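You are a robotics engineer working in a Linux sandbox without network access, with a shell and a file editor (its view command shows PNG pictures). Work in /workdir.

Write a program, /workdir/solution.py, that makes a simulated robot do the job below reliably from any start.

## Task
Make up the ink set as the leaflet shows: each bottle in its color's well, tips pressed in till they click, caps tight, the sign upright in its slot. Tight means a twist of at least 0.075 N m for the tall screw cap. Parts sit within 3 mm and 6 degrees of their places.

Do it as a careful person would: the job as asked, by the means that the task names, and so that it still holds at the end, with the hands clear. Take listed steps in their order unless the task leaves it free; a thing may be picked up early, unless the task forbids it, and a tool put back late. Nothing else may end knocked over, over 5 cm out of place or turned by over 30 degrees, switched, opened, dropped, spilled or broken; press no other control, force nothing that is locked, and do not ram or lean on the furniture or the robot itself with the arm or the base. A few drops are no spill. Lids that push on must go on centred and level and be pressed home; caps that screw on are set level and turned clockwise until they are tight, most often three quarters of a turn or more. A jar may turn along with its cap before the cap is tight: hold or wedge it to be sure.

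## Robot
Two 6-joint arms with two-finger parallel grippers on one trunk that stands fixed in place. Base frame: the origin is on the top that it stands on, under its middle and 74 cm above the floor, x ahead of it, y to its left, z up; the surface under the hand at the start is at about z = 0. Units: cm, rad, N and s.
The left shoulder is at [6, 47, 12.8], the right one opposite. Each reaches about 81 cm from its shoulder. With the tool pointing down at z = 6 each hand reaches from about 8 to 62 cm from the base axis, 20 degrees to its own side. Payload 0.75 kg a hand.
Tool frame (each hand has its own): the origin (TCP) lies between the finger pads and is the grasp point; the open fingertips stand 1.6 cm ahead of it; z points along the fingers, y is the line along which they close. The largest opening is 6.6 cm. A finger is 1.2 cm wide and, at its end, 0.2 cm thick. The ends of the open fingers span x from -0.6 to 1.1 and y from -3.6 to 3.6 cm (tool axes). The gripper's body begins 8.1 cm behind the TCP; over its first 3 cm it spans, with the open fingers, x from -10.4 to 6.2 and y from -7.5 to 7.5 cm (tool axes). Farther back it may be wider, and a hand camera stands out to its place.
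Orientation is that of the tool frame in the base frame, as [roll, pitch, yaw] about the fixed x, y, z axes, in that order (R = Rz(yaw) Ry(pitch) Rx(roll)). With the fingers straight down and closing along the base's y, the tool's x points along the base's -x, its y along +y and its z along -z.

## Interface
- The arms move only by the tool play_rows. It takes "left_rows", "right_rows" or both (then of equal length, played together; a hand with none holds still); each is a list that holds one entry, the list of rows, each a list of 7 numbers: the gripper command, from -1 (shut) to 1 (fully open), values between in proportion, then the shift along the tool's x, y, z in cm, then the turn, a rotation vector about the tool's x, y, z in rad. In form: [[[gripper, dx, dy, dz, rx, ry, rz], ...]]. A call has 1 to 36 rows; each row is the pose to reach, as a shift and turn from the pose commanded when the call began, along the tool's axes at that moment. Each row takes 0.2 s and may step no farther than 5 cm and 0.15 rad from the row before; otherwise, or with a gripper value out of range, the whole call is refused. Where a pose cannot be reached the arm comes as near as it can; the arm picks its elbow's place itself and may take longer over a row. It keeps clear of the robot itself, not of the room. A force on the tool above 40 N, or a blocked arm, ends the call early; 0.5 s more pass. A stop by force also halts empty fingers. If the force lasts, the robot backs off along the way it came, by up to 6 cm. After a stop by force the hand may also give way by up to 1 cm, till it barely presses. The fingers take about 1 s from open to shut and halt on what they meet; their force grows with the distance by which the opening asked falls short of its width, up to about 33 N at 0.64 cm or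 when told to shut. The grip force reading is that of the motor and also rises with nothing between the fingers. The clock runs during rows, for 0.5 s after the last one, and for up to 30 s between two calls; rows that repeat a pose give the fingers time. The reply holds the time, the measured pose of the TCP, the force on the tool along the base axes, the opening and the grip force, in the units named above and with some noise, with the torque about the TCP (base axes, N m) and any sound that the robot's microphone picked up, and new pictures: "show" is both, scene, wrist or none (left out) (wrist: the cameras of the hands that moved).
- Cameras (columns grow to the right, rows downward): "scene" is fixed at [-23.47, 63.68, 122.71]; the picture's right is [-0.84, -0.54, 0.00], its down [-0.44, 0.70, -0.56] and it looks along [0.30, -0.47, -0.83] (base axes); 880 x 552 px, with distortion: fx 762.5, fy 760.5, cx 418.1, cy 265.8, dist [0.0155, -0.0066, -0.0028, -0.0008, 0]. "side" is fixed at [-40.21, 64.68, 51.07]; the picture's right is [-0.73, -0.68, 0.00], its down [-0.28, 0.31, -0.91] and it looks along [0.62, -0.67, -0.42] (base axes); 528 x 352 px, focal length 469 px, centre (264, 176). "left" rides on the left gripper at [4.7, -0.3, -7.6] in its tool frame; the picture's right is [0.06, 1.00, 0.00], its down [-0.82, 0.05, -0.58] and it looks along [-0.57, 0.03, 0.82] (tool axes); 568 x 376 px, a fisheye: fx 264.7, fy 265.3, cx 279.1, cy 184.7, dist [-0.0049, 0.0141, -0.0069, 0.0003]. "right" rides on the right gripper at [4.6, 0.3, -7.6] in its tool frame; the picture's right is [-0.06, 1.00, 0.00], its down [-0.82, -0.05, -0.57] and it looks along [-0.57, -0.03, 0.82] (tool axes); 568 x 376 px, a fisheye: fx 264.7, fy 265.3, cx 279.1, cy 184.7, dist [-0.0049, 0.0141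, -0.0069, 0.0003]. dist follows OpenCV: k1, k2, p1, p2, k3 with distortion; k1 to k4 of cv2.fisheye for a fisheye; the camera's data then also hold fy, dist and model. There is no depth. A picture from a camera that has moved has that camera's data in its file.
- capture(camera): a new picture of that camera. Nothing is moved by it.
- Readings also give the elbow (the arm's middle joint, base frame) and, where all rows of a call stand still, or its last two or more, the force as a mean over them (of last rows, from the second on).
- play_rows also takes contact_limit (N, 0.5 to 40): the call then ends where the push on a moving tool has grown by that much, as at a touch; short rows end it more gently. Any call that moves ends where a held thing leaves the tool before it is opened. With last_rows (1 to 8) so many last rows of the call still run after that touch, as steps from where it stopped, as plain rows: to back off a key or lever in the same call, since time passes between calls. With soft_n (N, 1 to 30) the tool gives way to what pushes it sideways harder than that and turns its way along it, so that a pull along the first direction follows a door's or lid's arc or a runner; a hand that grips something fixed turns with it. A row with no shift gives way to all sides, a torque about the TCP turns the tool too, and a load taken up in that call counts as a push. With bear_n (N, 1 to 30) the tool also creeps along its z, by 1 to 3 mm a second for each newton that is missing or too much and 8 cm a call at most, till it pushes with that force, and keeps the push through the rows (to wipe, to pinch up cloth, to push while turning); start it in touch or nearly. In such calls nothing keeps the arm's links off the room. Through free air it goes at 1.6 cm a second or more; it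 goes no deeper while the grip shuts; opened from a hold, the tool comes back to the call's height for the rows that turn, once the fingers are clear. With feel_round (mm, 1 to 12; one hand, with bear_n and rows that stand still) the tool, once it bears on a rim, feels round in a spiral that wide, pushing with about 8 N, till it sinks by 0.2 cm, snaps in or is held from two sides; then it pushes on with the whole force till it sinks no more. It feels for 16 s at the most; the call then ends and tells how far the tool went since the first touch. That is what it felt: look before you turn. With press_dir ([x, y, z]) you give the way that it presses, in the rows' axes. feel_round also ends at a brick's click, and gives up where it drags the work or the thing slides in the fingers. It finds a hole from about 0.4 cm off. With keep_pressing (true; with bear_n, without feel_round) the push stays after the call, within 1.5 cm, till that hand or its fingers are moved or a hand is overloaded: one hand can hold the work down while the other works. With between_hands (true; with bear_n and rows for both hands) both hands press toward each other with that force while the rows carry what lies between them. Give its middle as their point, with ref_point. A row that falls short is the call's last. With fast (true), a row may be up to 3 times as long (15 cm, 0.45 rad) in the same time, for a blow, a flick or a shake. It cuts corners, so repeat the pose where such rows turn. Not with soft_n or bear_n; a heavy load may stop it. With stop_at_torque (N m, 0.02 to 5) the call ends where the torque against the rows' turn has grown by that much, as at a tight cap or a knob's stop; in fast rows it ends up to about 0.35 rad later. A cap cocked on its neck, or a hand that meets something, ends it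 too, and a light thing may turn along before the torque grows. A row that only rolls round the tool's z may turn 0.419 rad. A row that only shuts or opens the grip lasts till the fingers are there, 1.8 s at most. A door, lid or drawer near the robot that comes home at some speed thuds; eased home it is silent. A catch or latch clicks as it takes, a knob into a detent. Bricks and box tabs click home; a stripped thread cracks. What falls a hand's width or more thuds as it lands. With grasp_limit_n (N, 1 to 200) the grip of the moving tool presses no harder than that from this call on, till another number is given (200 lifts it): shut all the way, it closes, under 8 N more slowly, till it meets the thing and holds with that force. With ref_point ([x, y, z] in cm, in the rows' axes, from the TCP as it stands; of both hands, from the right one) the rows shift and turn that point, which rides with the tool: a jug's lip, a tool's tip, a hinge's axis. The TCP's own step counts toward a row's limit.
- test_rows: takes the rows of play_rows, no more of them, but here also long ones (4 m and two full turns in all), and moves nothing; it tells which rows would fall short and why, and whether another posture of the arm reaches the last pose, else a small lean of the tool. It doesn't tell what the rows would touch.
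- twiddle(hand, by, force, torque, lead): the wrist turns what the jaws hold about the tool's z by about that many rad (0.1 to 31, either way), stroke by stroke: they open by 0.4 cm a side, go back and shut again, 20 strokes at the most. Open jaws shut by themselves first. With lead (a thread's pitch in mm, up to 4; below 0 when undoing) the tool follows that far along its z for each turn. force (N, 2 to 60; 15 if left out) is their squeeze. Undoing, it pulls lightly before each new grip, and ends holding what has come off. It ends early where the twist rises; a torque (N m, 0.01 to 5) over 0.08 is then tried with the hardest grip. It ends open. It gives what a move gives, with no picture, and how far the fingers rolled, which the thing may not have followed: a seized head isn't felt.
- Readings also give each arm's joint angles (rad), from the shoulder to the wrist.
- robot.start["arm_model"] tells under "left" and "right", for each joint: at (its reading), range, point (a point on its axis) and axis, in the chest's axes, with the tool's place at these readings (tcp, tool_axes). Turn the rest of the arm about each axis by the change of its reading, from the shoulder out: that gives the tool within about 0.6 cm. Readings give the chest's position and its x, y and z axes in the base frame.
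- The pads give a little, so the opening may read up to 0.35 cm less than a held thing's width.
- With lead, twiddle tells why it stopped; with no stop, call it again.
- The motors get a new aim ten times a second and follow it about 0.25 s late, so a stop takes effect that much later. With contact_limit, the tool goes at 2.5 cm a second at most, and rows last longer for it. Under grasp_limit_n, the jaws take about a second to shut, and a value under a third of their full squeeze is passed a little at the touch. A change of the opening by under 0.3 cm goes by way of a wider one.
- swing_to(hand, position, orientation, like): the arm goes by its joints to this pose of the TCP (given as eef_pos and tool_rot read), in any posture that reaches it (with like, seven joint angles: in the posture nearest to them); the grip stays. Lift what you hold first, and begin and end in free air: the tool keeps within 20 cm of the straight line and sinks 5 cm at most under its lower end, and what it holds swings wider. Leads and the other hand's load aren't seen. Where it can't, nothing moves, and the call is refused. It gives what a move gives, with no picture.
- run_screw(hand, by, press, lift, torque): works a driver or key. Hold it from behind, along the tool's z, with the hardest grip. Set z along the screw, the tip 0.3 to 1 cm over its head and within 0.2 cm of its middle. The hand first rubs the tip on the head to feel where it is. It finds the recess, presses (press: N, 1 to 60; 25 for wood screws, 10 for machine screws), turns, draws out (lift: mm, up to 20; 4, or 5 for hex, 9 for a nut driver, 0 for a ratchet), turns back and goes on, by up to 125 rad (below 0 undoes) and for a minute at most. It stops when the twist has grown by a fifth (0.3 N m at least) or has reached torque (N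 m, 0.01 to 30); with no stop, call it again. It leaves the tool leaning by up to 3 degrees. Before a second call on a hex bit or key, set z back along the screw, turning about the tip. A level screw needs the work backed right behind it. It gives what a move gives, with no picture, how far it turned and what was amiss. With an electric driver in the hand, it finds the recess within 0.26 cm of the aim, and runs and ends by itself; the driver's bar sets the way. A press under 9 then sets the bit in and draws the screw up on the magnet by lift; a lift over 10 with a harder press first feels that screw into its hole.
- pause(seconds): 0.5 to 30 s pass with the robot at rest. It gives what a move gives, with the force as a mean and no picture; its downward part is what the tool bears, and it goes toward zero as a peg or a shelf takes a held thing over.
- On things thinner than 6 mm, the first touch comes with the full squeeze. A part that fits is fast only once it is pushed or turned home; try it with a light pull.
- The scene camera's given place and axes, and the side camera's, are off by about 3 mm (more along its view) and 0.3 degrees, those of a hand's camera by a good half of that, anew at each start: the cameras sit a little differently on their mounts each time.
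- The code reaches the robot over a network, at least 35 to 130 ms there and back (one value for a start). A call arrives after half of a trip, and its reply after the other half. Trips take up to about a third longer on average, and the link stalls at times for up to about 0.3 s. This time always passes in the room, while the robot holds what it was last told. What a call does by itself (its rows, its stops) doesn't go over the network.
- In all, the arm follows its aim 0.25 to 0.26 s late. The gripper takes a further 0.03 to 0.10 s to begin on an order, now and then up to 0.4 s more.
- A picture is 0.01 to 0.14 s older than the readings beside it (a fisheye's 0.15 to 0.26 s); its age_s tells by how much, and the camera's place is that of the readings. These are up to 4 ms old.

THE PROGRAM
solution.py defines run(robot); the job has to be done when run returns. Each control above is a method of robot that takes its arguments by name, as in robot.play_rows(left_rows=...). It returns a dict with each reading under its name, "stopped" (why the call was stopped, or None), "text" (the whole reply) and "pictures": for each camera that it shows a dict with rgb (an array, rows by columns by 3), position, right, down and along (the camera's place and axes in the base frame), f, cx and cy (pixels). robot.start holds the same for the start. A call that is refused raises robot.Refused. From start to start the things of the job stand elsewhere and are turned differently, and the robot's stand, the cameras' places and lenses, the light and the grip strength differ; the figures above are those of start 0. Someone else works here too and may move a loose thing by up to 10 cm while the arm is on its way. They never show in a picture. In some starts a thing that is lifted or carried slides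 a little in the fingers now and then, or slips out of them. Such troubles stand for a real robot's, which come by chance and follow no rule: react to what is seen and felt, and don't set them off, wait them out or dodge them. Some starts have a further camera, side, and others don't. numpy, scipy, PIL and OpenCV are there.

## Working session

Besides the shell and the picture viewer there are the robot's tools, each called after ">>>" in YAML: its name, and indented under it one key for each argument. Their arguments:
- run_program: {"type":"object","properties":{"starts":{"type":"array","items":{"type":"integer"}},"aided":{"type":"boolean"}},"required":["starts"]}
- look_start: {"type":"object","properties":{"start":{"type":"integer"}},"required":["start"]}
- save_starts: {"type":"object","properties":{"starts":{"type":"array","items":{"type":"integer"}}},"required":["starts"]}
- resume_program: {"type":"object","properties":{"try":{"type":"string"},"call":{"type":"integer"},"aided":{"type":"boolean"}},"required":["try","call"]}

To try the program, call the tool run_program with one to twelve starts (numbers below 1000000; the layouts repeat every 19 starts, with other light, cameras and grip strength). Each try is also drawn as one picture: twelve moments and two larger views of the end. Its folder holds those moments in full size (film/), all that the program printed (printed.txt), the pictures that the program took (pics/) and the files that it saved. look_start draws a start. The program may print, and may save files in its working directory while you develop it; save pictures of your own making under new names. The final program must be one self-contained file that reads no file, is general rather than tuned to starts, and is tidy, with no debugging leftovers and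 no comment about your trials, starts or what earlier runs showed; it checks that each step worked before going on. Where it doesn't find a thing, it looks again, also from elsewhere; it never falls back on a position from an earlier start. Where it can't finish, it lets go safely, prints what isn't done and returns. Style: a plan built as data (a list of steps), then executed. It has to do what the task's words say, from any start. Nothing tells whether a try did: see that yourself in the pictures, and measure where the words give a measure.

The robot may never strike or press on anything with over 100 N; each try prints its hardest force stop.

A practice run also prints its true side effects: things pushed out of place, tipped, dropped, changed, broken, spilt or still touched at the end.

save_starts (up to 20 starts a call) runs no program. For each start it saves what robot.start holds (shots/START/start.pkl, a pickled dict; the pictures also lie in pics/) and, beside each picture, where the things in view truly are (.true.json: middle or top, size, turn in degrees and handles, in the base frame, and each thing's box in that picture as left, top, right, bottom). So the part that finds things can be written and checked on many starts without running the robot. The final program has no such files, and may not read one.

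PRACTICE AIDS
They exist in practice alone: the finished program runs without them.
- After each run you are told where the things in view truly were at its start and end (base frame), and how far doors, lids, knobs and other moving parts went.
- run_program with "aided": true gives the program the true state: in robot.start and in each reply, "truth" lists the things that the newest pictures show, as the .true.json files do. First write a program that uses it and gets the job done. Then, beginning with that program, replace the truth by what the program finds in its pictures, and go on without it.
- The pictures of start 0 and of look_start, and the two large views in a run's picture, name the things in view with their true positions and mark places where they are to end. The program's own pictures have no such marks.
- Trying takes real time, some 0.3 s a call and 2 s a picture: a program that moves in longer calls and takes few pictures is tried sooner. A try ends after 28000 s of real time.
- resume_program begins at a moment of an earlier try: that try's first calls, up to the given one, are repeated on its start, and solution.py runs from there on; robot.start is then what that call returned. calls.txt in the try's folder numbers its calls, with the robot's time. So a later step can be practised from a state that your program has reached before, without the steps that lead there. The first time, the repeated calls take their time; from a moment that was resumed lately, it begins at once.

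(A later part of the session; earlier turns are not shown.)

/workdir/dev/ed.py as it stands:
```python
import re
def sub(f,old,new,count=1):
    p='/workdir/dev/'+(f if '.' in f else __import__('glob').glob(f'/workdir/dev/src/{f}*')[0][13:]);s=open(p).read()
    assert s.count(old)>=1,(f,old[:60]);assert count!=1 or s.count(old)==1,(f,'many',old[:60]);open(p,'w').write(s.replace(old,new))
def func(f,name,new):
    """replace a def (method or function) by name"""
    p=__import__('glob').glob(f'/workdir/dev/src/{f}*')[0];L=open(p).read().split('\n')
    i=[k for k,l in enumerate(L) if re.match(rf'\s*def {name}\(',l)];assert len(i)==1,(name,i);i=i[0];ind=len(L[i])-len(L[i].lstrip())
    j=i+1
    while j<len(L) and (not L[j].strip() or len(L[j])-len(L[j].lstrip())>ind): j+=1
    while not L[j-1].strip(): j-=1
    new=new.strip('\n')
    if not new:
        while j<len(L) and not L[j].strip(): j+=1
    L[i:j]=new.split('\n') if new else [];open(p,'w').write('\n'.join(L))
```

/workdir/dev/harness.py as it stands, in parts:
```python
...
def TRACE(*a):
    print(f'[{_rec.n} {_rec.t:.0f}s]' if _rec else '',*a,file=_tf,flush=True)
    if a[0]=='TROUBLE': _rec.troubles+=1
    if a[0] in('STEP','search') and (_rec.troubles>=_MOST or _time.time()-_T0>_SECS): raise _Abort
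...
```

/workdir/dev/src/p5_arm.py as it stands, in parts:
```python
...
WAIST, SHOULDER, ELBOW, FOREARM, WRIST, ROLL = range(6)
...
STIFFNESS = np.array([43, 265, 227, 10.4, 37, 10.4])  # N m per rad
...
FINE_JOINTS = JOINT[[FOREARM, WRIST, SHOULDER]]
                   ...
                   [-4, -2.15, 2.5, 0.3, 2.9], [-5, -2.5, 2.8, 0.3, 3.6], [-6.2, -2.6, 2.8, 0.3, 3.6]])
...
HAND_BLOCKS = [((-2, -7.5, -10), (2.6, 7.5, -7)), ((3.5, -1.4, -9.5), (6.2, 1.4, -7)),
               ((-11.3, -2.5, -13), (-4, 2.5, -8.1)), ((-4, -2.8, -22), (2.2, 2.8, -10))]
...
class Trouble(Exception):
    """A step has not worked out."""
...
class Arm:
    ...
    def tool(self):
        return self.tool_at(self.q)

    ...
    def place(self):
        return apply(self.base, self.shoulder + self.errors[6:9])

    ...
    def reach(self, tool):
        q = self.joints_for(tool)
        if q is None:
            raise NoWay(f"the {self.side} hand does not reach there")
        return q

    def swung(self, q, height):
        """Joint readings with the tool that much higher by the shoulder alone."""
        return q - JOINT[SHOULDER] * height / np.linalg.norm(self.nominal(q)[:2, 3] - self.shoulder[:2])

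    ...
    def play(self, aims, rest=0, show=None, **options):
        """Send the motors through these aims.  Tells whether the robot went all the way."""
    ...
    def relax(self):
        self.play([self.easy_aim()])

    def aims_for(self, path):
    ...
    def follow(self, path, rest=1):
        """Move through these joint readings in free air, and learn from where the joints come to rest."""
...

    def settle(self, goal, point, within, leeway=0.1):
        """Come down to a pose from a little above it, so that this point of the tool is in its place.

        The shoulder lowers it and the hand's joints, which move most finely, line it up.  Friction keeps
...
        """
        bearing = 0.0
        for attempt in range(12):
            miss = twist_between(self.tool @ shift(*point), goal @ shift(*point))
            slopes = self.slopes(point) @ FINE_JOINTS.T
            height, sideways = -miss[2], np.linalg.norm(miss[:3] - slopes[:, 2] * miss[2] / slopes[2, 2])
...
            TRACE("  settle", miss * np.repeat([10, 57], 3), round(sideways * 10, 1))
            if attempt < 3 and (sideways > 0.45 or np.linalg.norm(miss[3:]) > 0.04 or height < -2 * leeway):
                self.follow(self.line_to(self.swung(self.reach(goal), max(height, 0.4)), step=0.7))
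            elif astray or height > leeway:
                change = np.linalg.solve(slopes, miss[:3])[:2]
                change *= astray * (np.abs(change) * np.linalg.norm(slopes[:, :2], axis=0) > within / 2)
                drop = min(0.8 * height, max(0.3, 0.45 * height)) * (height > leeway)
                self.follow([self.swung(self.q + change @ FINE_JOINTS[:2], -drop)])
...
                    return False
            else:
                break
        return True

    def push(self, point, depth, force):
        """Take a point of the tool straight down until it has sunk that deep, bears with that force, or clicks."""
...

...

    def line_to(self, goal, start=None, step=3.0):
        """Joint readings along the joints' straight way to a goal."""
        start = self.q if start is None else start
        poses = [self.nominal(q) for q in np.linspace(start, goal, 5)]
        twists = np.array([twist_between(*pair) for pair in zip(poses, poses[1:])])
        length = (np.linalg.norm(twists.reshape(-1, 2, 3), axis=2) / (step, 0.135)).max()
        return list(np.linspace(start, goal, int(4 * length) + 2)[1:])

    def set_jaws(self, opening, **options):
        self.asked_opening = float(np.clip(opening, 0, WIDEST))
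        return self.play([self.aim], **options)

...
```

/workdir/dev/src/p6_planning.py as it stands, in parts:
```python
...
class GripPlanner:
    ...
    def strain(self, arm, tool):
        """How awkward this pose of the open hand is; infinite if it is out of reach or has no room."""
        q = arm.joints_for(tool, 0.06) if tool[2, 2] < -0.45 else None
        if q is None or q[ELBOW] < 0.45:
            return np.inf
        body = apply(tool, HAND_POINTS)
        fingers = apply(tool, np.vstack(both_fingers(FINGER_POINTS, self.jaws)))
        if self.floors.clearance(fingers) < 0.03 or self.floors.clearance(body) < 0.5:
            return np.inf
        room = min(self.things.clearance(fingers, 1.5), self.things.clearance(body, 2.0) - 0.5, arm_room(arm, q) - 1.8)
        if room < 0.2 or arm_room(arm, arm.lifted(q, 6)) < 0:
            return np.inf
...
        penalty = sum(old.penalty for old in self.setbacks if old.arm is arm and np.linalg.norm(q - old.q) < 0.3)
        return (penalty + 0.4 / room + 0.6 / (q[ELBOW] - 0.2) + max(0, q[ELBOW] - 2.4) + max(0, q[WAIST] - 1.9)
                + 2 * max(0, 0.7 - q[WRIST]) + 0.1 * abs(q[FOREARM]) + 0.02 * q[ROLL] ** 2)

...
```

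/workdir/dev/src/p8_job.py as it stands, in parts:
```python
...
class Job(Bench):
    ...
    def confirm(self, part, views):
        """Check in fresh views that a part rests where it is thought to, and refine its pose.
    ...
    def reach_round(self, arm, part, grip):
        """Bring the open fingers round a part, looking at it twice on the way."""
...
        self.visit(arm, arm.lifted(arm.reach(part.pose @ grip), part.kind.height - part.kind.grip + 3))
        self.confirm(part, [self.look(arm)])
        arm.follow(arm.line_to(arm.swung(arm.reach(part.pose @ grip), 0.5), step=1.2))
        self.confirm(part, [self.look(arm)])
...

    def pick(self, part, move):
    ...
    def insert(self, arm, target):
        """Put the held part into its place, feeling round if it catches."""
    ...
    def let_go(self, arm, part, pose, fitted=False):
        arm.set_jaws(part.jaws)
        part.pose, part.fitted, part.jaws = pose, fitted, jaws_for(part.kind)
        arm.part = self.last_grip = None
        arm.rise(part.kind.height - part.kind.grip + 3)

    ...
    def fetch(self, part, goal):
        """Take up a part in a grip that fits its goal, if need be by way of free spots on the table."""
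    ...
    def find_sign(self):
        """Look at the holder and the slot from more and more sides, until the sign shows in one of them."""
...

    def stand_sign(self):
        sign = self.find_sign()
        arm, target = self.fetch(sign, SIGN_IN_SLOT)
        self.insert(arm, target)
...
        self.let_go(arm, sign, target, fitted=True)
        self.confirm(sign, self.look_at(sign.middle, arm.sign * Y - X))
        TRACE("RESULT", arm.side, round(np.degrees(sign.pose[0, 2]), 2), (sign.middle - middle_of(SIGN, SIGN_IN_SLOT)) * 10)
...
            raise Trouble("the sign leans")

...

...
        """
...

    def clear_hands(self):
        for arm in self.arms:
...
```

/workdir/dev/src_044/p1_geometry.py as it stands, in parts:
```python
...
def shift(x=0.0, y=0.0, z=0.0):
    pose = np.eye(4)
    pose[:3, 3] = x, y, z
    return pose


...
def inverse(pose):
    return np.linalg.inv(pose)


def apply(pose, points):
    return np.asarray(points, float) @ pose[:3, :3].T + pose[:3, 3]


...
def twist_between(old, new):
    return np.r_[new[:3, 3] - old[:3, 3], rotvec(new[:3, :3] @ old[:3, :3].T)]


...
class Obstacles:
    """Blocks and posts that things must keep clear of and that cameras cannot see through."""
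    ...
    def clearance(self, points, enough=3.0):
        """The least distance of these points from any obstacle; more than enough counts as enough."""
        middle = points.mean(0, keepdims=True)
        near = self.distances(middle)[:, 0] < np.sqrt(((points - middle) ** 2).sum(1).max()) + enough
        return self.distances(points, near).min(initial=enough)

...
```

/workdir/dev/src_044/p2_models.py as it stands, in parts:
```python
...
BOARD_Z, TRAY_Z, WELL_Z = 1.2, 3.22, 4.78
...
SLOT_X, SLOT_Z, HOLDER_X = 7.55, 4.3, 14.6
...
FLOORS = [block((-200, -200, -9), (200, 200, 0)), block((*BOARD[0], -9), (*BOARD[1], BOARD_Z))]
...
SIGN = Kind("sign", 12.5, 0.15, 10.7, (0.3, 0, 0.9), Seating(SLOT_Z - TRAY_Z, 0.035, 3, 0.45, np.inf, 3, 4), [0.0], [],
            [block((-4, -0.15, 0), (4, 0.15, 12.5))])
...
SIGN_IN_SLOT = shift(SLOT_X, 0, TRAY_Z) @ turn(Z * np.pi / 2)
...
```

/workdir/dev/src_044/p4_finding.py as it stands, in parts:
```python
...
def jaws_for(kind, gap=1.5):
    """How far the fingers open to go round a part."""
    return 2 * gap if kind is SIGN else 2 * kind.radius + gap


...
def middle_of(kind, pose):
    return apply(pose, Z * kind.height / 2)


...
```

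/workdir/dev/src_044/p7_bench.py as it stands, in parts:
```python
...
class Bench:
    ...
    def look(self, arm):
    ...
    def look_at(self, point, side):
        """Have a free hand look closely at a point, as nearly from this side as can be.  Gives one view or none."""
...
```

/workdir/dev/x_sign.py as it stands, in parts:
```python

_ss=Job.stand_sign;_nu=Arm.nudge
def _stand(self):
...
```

```bash
cd /workdir/dev; diff -rq src src_044; cat x_sign.py; cat > e30.py <<'E'
from ed import *
func('p5','settle','''
    def settle(self, goal, point, within, leeway=0.1):
        """Come down to a pose from a little above it, so that this point of the tool is in its place.

        The shoulder lowers it and the hand's joints, which move most finely, line it up.  Friction keeps
        the other joints where they are.  Tells whether the way down was free.
        """
        bearing = 0.0
        for attempt in range(12):
            miss = twist_between(self.tool @ shift(*point), goal @ shift(*point))
            slopes = self.slopes(point) @ FINE_JOINTS.T
            height, sideways = -miss[2], np.linalg.norm(miss[:3] - slopes[:, 2] * miss[2] / slopes[2, 2])
            astray, top = sideways > within * (1 + attempt / 12), self.tool[2, 3]
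            TRACE("  settle", miss * np.repeat([10, 57], 3), round(sideways * 10, 1))
            if attempt < 3 and (sideways > 0.45 or np.linalg.norm(miss[3:]) > 0.04 or height < -2 * leeway):
                self.follow(self.line_to(self.swung(self.reach(goal), max(height, 0.4)), step=0.7))
            elif astray or height > leeway:
                change = np.linalg.solve(slopes, miss[:3])[:2]
                change *= astray * (np.abs(change) * np.linalg.norm(slopes[:, :2], axis=0) > within / 2)
                drop = min(0.8 * height, max(0.3, 0.45 * height)) * (height > leeway)
                self.follow([self.swung(self.q + change @ FINE_JOINTS[:2], -drop)])
                is_stuck = top - self.tool[2, 3] < 0.15 * drop
                bearing = is_stuck * (bearing + 60 * drop * STIFFNESS[SHOULDER] / slopes[2, 2] ** 2)
                if bearing > 10:
                    TRACE("BLOCKED")
                    self.relax()
                    return False
            else:
                break
        return True
''')
func('p5','nudge','''
    def nudge(self, point, x):
        """Swing a point of the tool over to this x by the hand's joints, which press only softly if they fall short."""
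        change = np.linalg.solve(self.slopes(point) @ FINE_JOINTS.T, X * (x - apply(self.tool, point)[0]))[:2]
        self.play(self.aims_for(self.line_to(self.q + change @ FINE_JOINTS[:2], step=0.4)), rest=1)
''')
sub('p5','HAND_BLOCKS = [','FINGERTIP = (0.36, 0, 1.63)\nHAND_BLOCKS = [')
sub('p8','''        arm.settle(part.pose @ grip, part.kind.pad, 0.11)
''','''        if not arm.settle(part.pose @ grip, part.kind.pad, 0.11):
            raise Trouble(f"the fingers do not get round the {part.name}")
''')
sub('p6','''        penalty = sum(''','''        low = fingers[fingers[:, 2] < BOARD_Z]
        if len(low):
            room = min(room, Obstacles(FLOORS[1:]).clearance(low) + 0.1)  # beside the board's edge
        penalty = sum(''')
func('p8','stand_sign','''
    def stand_sign(self):
        sign = self.find_sign()
        arm, target = self.fetch(sign, SIGN_IN_SLOT)
        self.insert(arm, target)
        self.set_flush(arm)
        self.let_go(arm, sign, target, fitted=True)
        self.confirm(sign, self.look_at(sign.middle, arm.sign * Y - X))
        TRACE("RESULT", arm.side, round(np.degrees(sign.pose[0, 2]), 2), (sign.middle - middle_of(SIGN, SIGN_IN_SLOT)) * 10)
        if np.linalg.norm(sign.middle - middle_of(SIGN, SIGN_IN_SLOT)) > 0.23:
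            raise Trouble("the sign leans")

    def set_flush(self, arm):
        """Set the sign flush with the slot's far wall, as it would topple through the play from anywhere else.

        Its top is drawn back, which levers its foot over to that wall.  Then one finger pushes it upright.
        """
        arm.set_jaws(0.6)
        arm.nudge(FINGERTIP, SLOT_X - 0.9)
        arm.set_jaws(jaws_for(SIGN))
        TRACE("drawn", round(apply(arm.tool, FINGERTIP)[0] - SLOT_X, 2))
        arm.nudge(FINGERTIP, SLOT_X + 0.6)
        between = apply(self.look(arm).pose @ inverse(arm.mount), FINGERTIP)
        arm.set_jaws(2 * (between[0] - SLOT_X - 0.03), rest=3)
        TRACE("flush", between - X * SLOT_X, round(apply(arm.tool, FINGERTIP)[0] - SLOT_X, 2), round(arm.asked_opening, 2), arm.opening)
''')
E
python e30.py
```

```text
_ss=Job.stand_sign;_nu=Arm.nudge
def _stand(self):
    for k in range(7):
        try: _ss(self)
        except Trouble as t: TRACE('RESULT',t)
def _nudge(s,point,way):
    a=s.tool@shift(*point);_nu(s,point,way);TRACE('RESULT nudge',twist_between(a,s.tool@shift(*point))*np.repeat([10,57],3))
Job.stand_sign=_stand;Arm.nudge=_nudge
```

```bash
cd /workdir/dev; ls; wc -l src/*.py; cat x_sign.py; cat build.py
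```

```text
__pycache__
alltrue.py
base.py
build.py
bundle.py
cache
cand0.pkl
cand1.pkl
e1.py
e10.py
e11.py
e12.py
e13.py
e14.py
e15.py
e16.py
e17.py
e18.py
e19.py
e2.py
e20.py
e21.py
e22.py
e23.py
e24.py
e25.py
e26.py
e27.py
e28.py
e29.py
e3.py
e30.py
e4.py
e5.py
e6.py
e7.py
e8.py
e9.py
ed.py
fingerfit.py
fr.pkl
fr.py
fr2.pkl
harness.py
hist.py
kinfit.py
lib.py
lint.py
mont.py
o0.pkl
o0.txt
o1.pkl
o1.txt
o2.txt
plot.py
poses.pkl
q.py
ray0.pkl
ray1.pkl
slack.pkl
src
src_021
src_027
src_028
src_036
src_041
src_044
src_old
t.py
t10.py
t11.py
t12.py
t13.py
t14.py
t15.py
t16.py
t17.py
t18.py
t19.py
t2.py
t20.py
t21.py
t22.py
t23.py
t24.py
t25.py
t26.py
t27.py
t28.py
t29.py
t3.py
t30.py
t31.py
t32.py
t3p.py
t4.py
t40.py
t41.py
t42.py
t43.py
t44.py
t45.py
t46.py
t47.py
t48.py
t49.py
t5.py
t6.py
t7.py
t8.py
t9.py
t_station.py
tb.sh
tr
tray0.py
tray1.py
x1.py
x2.py
x3.py
x4.py
x5.py
x6.py
x_drop.py
x_fall.py
x_feel.py
x_self.py
x_sign.py
  167 src/p1_geometry.py
   78 src/p2_models.py
  381 src/p3_vision.py
  199 src/p4_finding.py
  328 src/p5_arm.py
  101 src/p6_planning.py
  257 src/p7_bench.py
  368 src/p8_job.py
   48 src/p9_plan.py
 1927 total


_ss=Job.stand_sign;_nu=Arm.nudge
def _stand(self):
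    for k in range(7):
        try: _ss(self)
        except Trouble as t: TRACE('RESULT',t)
def _nudge(s,point,way):
    a=s.tool@shift(*point);_nu(s,point,way);TRACE('RESULT nudge',twist_between(a,s.tool@shift(*point))*np.repeat([10,57],3))
Job.stand_sign=_stand;Arm.nudge=_nudge
"""build.py final | build.py [only=regex] [resume=try:call] [extra files]"""
import glob,sys,re
src=''.join(open(f).read() for f in sorted(glob.glob('/workdir/dev/src/p*.py')))
if sys.argv[1:]==['final']:
    src=''.join(l for l in src.splitlines(True) if 'TRACE(' not in l).rstrip()+'\n'
else:
    o=dict(a.split('=',1) for a in sys.argv[1:] if '=' in a);r=o.get('resume','').split(':')
    src+=''.join(open(f).read() for f in sys.argv[1:] if '=' not in f)+open('/workdir/dev/harness.py').read()
    src+=f"_MOST={o.get('most',3)};_SECS={o.get('secs',2400)};_ONLY={o.get('only')!r};_RESUME={(r[0],int(r[1])) if r[0] else None}\n"
compile(src,'s','exec');open('/workdir/solution.py','w').write(src);print(len(src.splitlines()),'lines')
```

```bash
cd /workdir/dev; cat src/p8*.py
```

```text
# ---------------------------------------------------------------------------------------------
# Handling parts
# ---------------------------------------------------------------------------------------------

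STROKE, THREAD = 5.0, 4 * np.pi  # how far a cap turns in one grip, and in all

# The spiral of offsets at which a part feels for its opening, with x toward the arm's foot.
FEELERS = np.array([0.04 * X + apply(turn(Z * 2.4 * count), 0.012 * count * X) for count in range(15)])


class Job(Bench):
    def __init__(self, robot):
        super().__init__(robot)
        self.taken_from = self.last_grip = None
        self.setbacks = []
        self.on_bottle = {}  # the cap that has been put on each bottle

    def lose(self, part, why):
        part.lost_at, part.pose, part.fitted = part.middle, None, False
        self.false_leads.append(part.lost_at)
        self.on_bottle = {key: other for key, other in self.on_bottle.items() if other is not part}
        raise Trouble(f"the {part.name} {why}")

    def confirm(self, part, views):
        """Check in fresh views that a part rests where it is thought to, and refine its pose.

        Whether a cap still sits on its bottle is left for the fingers to tell.
        """
        others = self.solids(part)
        pose, score, weight = refined(views, part, part.pose, others, 0.12 if part.fitted else 0.6)
        TRACE("confirm", part.name, round(score, 2), round(weight), twist_between(part.pose, pose) * np.repeat([10, 57], 3), ERROR(part, inverse(self.board) @ pose), KEEP("confirm", part, views, part.pose, pose, others))
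        is_absent = score < 0.4 * part.sure and weight > 4
        if not is_absent and (part.kind is not CAP or open_at_foot(views, pose, others) > -0.7):
            part.pose = pose
        elif part not in self.on_bottle.values():
            self.lose(part, "is not as it was")

    def found_at_goal(self, parts, goal):
        """One of these parts that went missing close to the goal, if it turns out to sit there."""
        for part in parts:
            if part.lost_at is not None and np.linalg.norm(part.lost_at[:2] - goal[:2, 3]) < 4:
                views = self.look_round(middle_of(part.kind, goal), Y)
                pose, score, weight = refined(views, part, goal, self.solids(), 0.12)
                TRACE("at goal", part.name, round(score, 2), round(weight), KEEP("goal", part, views, goal, pose, self.solids()))
                if score > 0.7 * part.sure and weight > 8:
                    part.pose, part.lost_at, part.fitted = pose, None, True
                    return part
        return None

    def locate(self, parts):
        """Those of these like parts whose place is known, after looking again for any that have gone missing."""
        for part in parts:
            if part.pose is None and (part.lost_at is not None or all(other.pose is None for other in parts)):
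                self.search([part], self.fixed_views(), part.lost_at)
                part.lost_at = None
        return [part for part in parts if part.pose is not None]

    def close_on(self, arm, part):
        arm.set_jaws(0)
        TRACE("closed", part.name, arm.opening)
        if not self.is_holding(arm, part):
            arm.set_jaws(part.jaws)
            self.lose(part, "was not between the fingers")

    @staticmethod
    def is_holding(arm, part):
        return max(2 * part.kind.radius - 0.5, EMPTY) < arm.opening < 2 * part.kind.radius + 0.2

    def reach_round(self, arm, part, grip):
        """Bring the open fingers round a part, looking at it twice on the way."""
        arm.asked_opening = part.jaws
        self.visit(arm, arm.lifted(arm.reach(part.pose @ grip), part.kind.height - part.kind.grip + 3))
        self.confirm(part, [self.look(arm)])
        arm.follow(arm.line_to(arm.swung(arm.reach(part.pose @ grip), 0.5), step=1.2))
        self.confirm(part, [self.look(arm)])
        if not arm.settle(part.pose @ grip, part.kind.pad, 0.11):
            raise Trouble(f"the fingers do not get round the {part.name}")

    def pick(self, part, move):
        arm, part.pose = move.arm, move.source
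        TRACE("PICK", part.name, arm.side, "tilt", round(np.degrees(np.arctan2(move.grip[0, 2], -move.grip[2, 2]))), "cost", round(move.cost, 2), part.middle, "UL"[lean(part.pose) > 1], "->", move.target[:3, 3], "UL"[lean(move.target) > 1])
        self.last_grip = arm, arm.reach(move.source @ move.grip)
        self.reach_round(arm, part, move.grip)
        self.close_on(arm, part)
        pad = shift(*part.kind.pad)
        slip = twist_between(pad, inverse(arm.tool) @ part.pose @ move.grip @ pad)
        TRACE("slip", slip * np.repeat([10, 57], 3))
        arm.held = nudged(pad, slip * (1, 0, 1, 0, 1, 0)) @ inverse(move.grip @ pad)  # the fingers centre and align it
        arm.part, arm.gripped, self.taken_from = part, arm.held, inverse(self.board) @ part.pose
        arm.rise(5)

    def check_hold(self, arm, thoroughly=False):
        """See whether the part is still held and how it sits.  Gives the shift from the tool as seen to as read.

        A hand cannot tell how far off the part is that it holds, and of the sign it sees only the edge.  For
        these the other hand has a look.
        """
        view, part = self.look(arm), arm.part
        if not self.is_holding(arm, part):
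            raise Trouble(f"the {part.name} has slipped")
        correction, across = arm.tool @ arm.mount @ inverse(view.pose), []
        if thoroughly or part is self.sign:
            other, (front, flank) = self.other(arm), arm.tool[:3, :2].T
            aslant = unit(1.2 * flank * np.sign(flank @ (other.place - part.middle)) - front + 0.2 * Z)
            across = self.look_at(part.middle, -X if part is self.sign else aslant)
            self.go_home(other)
        tool = inverse(correction) @ arm.tool
        view.pose = tool @ arm.mount
        views = across if part is self.sign else [view, *across]
        stayed = fit_in_hand(views, part, tool @ arm.gripped, tool, self.solids(part))
        slid = slid_in_hand(views, part, tool @ arm.held, tool, self.solids(part))
        TRACE("inhand" + "+" * len(across), part.name, *[(float(round(s.score, 2)), str(twist_between(arm.gripped, inverse(tool) @ s.pose) * np.repeat([10, 57], 3))) for s in (stayed, slid)[:1 + (slid.score > stayed.score + 0.04)]], round(stayed.weight), ERROR(part, inverse(self.board) @ tool @ arm.gripped), ERROR(part, inverse(self.board) @ (slid if slid.score > stayed.score + (0.05 if across else 0.2) else stayed).pose), KEEP("inhand", part, views, tool @ arm.gripped, stayed.pose, (tool, [tuple(s) for s in self.solids(part)], self.board)))
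        has_slid = slid.score > stayed.score + (0.05 if across else 0.2)
        arm.held = inverse(tool) @ (slid if has_slid else stayed).pose
        has_slid and TRACE("SLID")
        if thoroughly:
            arm.gripped = arm.held
        return correction

    def carry_over(self, arm, pose):
        self.travel(arm, arm.lifted(arm.reach(pose @ inverse(arm.held)), 4.2))

    def lower(self, arm, target, depth, force, offset=np.zeros(3)):
        """Lower the held part to a pose that lies that deep within an opening.  Tells by how much it falls short."""
        def mouth():
            return raised(shift(*offset) @ target, depth + 0.2) @ inverse(arm.held)

        arm.follow(arm.line_to(arm.swung(arm.reach(mouth()), 1.4), step=1.0))
        correction = self.check_hold(arm)
        arm.settle(correction @ mouth(), arm.held[:3, 3], arm.part.kind.seating.play if depth else 0.3)
        arm.push(arm.held[:3, 3], depth + 0.6, force)
        TRACE("LOWERED", arm.part.name, offset, twist_between(target, inverse(correction) @ arm.tool @ arm.held) * np.repeat([10, 57], 3))
        if not self.is_holding(arm, arm.part):
            raise Trouble(f"the {arm.part.name} has slipped")
        short = (inverse(correction) @ arm.tool @ arm.held)[2, 3] - target[2, 3]
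        arm.relax()
        return short

    def insert(self, arm, target):
        """Put the held part into its place, feeling round if it catches."""
        part, seating, clicks = arm.part, arm.part.kind.seating, arm.clicks
        offsets = iter(apply(turn(Z * heading(arm.place - target[:3, 3])), FEELERS))
        self.carry_over(arm, raised(target, seating.depth))
        for _ in range(seating.rounds):
            self.check_hold(arm, thoroughly=True)
            if np.linalg.norm(apply(arm.held, Z * part.kind.grip) - part.kind.pad) > seating.slide:
                raise Trouble(f"the {part.name} has slid in the fingers")
            for offset in itertools.islice(offsets, seating.tries):
                if self.lower(arm, target, seating.depth, seating.force, offset) < seating.near or arm.clicks > clicks:
                    return
            arm.rise(4)
        raise Trouble(f"the {part.name} does not go in")

    def let_go(self, arm, part, pose, fitted=False):
        arm.set_jaws(part.jaws)
        part.pose, part.fitted, part.jaws = pose, fitted, jaws_for(part.kind)
        arm.part = self.last_grip = None
        arm.rise(part.kind.height - part.kind.grip + 3)

    def set_down(self, arm, pose):
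        if arm.part is self.sign:
            self.insert(arm, pose)
        else:
            self.carry_over(arm, pose)
            self.check_hold(arm)
            self.lower(arm, pose, 0, 3)
        self.let_go(arm, arm.part, pose)

    def put_away(self, arm):
        """Stand the held part on a free spot that suits the grip, or else put it back where it was."""
        planner = GripPlanner(self.arms, arm.part, self.solids(arm.part))
        poses = [standing(*spot, yaw) for spot in self.free_spots(arm.part)[:4] for yaw in ANY_TURN]
        best = cheapest(Hold(planner.strain(arm, pose @ inverse(arm.held)), pose) for pose in poses)
        self.set_down(arm, best.pose if best else self.board @ self.taken_from)

    def fetch(self, part, goal):
        """Take up a part in a grip that fits its goal, if need be by way of free spots on the table."""
        for _ in range(4):
            planner = GripPlanner(self.arms, part, self.solids(part), self.setbacks)
            move, direct = planner.first_move(part.pose, goal, self.free_spots(part))
            self.pick(part, move)
            if direct:
                return move.arm, move.target
            self.set_down(move.arm, move.target)
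        raise Trouble(f"the {part.name} cannot be brought to its place")

    def set_aside(self, part):
        """Stand a part on a free spot.  Tells whether it could be gripped."""
        for spot in self.free_spots(part)[:3]:
            with contextlib.suppress(NoGrip):
                self.set_down(*self.fetch(part, standing(*spot)))
                return True
        return False

    def fetch_any(self, parts, goal):
        """Take up the leftmost spare one of these parts that can be brought to the goal, making room if need be."""
        spare = sorted(self.locate([part for part in parts if not part.fitted]), key=lambda part: -part.middle[1])
        if not spare:
            raise Missing(f"no {parts[0].name} is to be found")
        for part in spare:
            with contextlib.suppress(NoGrip):
                return self.fetch(part, goal)
        gaps = {other: np.linalg.norm(other.middle - spare[0].middle) for other in self.loose_parts()}
        neighbours = [other for other in sorted(gaps, key=gaps.get) if gaps[other] < 8 and other not in spare]
        if any(self.set_aside(other) for other in neighbours):
            raise Trouble(f"the {spare[0].name} was hemmed in")
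        spare[0].jaws = max(spare[0].jaws - 0.5, jaws_for(spare[0].kind, 0.6))
        self.lose(spare[0], "cannot be gripped as it seems to lie")

    def recover(self, trouble):
        """After trouble: put away what is still held, note what is gone, and lift the hands clear."""
        if self.last_grip:
            self.setbacks.append(Setback(*self.last_grip, np.inf if isinstance(trouble, NoWay) else 2))
            self.last_grip = None
        for arm in self.arms:
            arm.relax()
            if arm.part:
                with contextlib.suppress(Trouble):
                    if arm.opening > EMPTY:
                        arm.rise(3)
                        self.put_away(arm)
            if arm.part:
                part, arm.part = arm.part, None
                part.lost_at, part.pose = np.r_[arm.tool[:2, 3], floor_height(arm.tool[:2, 3]) + 1], None
                arm.set_jaws(part.jaws)
            if arm.asked_opening == 0:
                arm.set_jaws(arm.opening + 1.5)
            if arm.tool[2, 3] < 16 and arm_room(arm, arm.lifted(arm.q, 5)) > 0:
                arm.rise(5)

    # The steps of the job

    def clear_corners(self):
        """Move parts out to free spots if no hand would get at them once the wells are full."""
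        solids = self.fixed + FULL_WELLS + moved(self.sign.pose, SIGN.solids)
        for part in self.loose_parts():
            if not GripPlanner(self.arms, part, solids).can_grip(part.pose):
                self.set_aside(part)

    def seat_bottle(self, colour):
        bottle, goal = self.bottles[colour], shift(*COLOURS[colour].well, TRAY_Z)
        if bottle.fitted or self.found_at_goal([bottle], goal):
            return
        arm, target = self.fetch_any([bottle], goal)
        self.insert(arm, target)
        self.let_go(arm, bottle, target, fitted=True)
        self.confirm(bottle, [self.look(arm)])

    def press_tip_in(self, colour):
        goal = raised(self.bottles[colour].pose, TIP_HOME)
        tip = self.found_at_goal(self.tips, raised(goal, 0.3))
        if tip:
            self.press_home(tip)
        else:
            arm, target = self.fetch_any(self.tips, goal)
            self.insert(arm, target)
            self.let_go(arm, arm.part, goal, fitted=True)

    def press_home(self, tip):
        """Bear with the fingertips on the shoulder of a tip that has dropped into its neck."""
        arm, tip.pose, grip = self.grip_from_above(tip, raised(grip_pose(TIP, 0), 1.3))
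        self.reach_round(arm, tip, grip)
        clicks = arm.clicks
        arm.set_jaws(0)
        arm.push(TIP.pad, 1.2, 22)
        arm.relax()
        self.let_go(arm, tip, raised(tip.pose, -0.3), fitted=True)
        if arm.clicks == clicks:
            self.lose(tip, "has not clicked")

    def put_cap_on(self, colour):
        goal = raised(self.bottles[colour].pose, CAP_LOOSE)
        cap = self.found_at_goal(self.caps, goal)
        if cap:
            self.on_bottle[colour] = cap
            return
        arm, target = self.fetch_any(self.caps, goal)
        self.insert(arm, target)
        self.on_bottle[colour], arm.part.turned = arm.part, 0.0
        self.let_go(arm, arm.part, target, fitted=True)

    def grip_from_above(self, part, grip):
        """The nearer arm, a spin of the part's pose, and a grip that is as upright as that arm's reach allows."""
        arm = min(self.arms, key=lambda arm: np.linalg.norm(arm.place - part.middle))
        pose = shift(*part.pose[:3, 3]) @ turn(Z * heading(part.middle - arm.place))
        for tilt in np.arange(0, 0.15, 0.01):
            leaning = grip @ shift(z=1) @ turn(Y * -tilt) @ shift(z=-1)
            if arm.joints_for(pose @ leaning, 0.13) is not None:
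                TRACE("above", arm.side, tilt, arm.joints_for(pose @ leaning))
                return arm, pose, leaning
        raise Trouble(f"no hand reaches the {part.name} from above")

    def screw_cap_on(self, colour):
        if colour not in self.on_bottle:
            self.put_cap_on(colour)
        cap = self.on_bottle[colour]
        arm, cap.pose, grip = self.grip_from_above(cap, shift(z=3.1) @ pointing_down(0, 0))
        grip = grip @ turn(Z * -STROKE / 2)
        self.reach_round(arm, cap, grip)
        wound_back = arm.q
        while True:
            self.close_on(arm, cap)
            tight, angle = self.twist(arm)
            cap.turned += angle
            cap.pose[2, 3] = TRAY_Z + np.interp(cap.turned, (0, THREAD), (CAP_LOOSE, CAP_TIGHT))
            TRACE("TWISTED", tight, round(cap.turned, 2), arm.tool[:3, 3])
            arm.relax()
            arm.set_jaws(cap.jaws)
            if tight or cap.turned > 2 * THREAD:
                break
            arm.follow([arm.q + JOINT[ROLL] * (wound_back - arm.q)])
            arm.settle(cap.pose @ grip, CAP.pad, 0.12, leeway=0.3)
        arm.rise(5)
        if not tight or cap.turned < THREAD / 2:
            raise Trouble("the cap does not screw down")

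    def twist(self, arm):
        """Turn the gripped cap clockwise by one stroke.  Tells whether it came tight, and how far it went."""
        start, clockwise, stops = arm.q, JOINT[ROLL] * arm.sign, 0
        arm.play(arm.aims_for([arm.swung(arm.q, -0.3)]))
        while stops < 2 and (arm.q - start) @ clockwise < STROKE - 0.25 * (not stops):
            left = STROKE - (arm.q - start) @ clockwise
            angles = np.arange(1, 7) * 0.025 if stops else np.arange(0.15, left, 0.15)
            free = arm.play([arm.aim + clockwise * angle for angle in angles], stop_at_torque=0.12)
            stops = 0 if free else stops + 1
            TRACE("  twist", free, round((arm.q - start) @ clockwise, 3), round((arm.aim - arm.q) @ clockwise, 3), arm.reply[arm.side + "_wrist_torque"], arm.reply[arm.side + "_wrist_force"], arm.tool[:3, 3], arm.opening)
        return stops == 2, (arm.q - start) @ clockwise

    def find_sign(self):
        """Look at the holder and the slot from more and more sides, until the sign shows in one of them."""
        sign, views, places = self.sign, [], (self.board @ SIGN_IN_HOLDER, SIGN_IN_SLOT)
        for sides in ((-X - Y, Y - X), (-X, Z - X), (-Y, Y)):
            views += [view for side in sides for view in self.look_at(middle_of(SIGN, SIGN_IN_HOLDER), side)]
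            best = max((refined(views, sign, pose, self.solids(sign)) for pose in places), key=lambda one: one.score)
            TRACE("sign", round(best.score, 2), round(best.weight), ERROR(sign, inverse(self.board) @ best.pose))
            if best.score > 0.4 * sign.sure:
                sign.pose = best.pose
                return sign
        raise Missing("the sign is not to be found")

    def stand_sign(self):
        sign = self.find_sign()
        arm, target = self.fetch(sign, SIGN_IN_SLOT)
        self.insert(arm, target)
        self.set_flush(arm)
        self.let_go(arm, sign, target, fitted=True)
        self.confirm(sign, self.look_at(sign.middle, arm.sign * Y - X))
        TRACE("RESULT", arm.side, round(np.degrees(sign.pose[0, 2]), 2), (sign.middle - middle_of(SIGN, SIGN_IN_SLOT)) * 10)
        if np.linalg.norm(sign.middle - middle_of(SIGN, SIGN_IN_SLOT)) > 0.23:
            raise Trouble("the sign leans")

    def set_flush(self, arm):
        """Set the sign flush with the slot's far wall, as it would topple through the play from anywhere else.

        Its top is drawn back, which levers its foot over to that wall.  Then one finger pushes it upright.
        """
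        arm.set_jaws(0.6)
        arm.nudge(FINGERTIP, SLOT_X - 0.9)
        arm.set_jaws(jaws_for(SIGN))
        TRACE("drawn", round(apply(arm.tool, FINGERTIP)[0] - SLOT_X, 2))
        arm.nudge(FINGERTIP, SLOT_X + 0.6)
        between = apply(self.look(arm).pose @ inverse(arm.mount), FINGERTIP)
        arm.set_jaws(2 * (between[0] - SLOT_X - 0.03), rest=3)
        TRACE("flush", between - X * SLOT_X, round(apply(arm.tool, FINGERTIP)[0] - SLOT_X, 2), round(arm.asked_opening, 2), arm.opening)

    def clear_hands(self):
        for arm in self.arms:
            self.go_home(arm)
```

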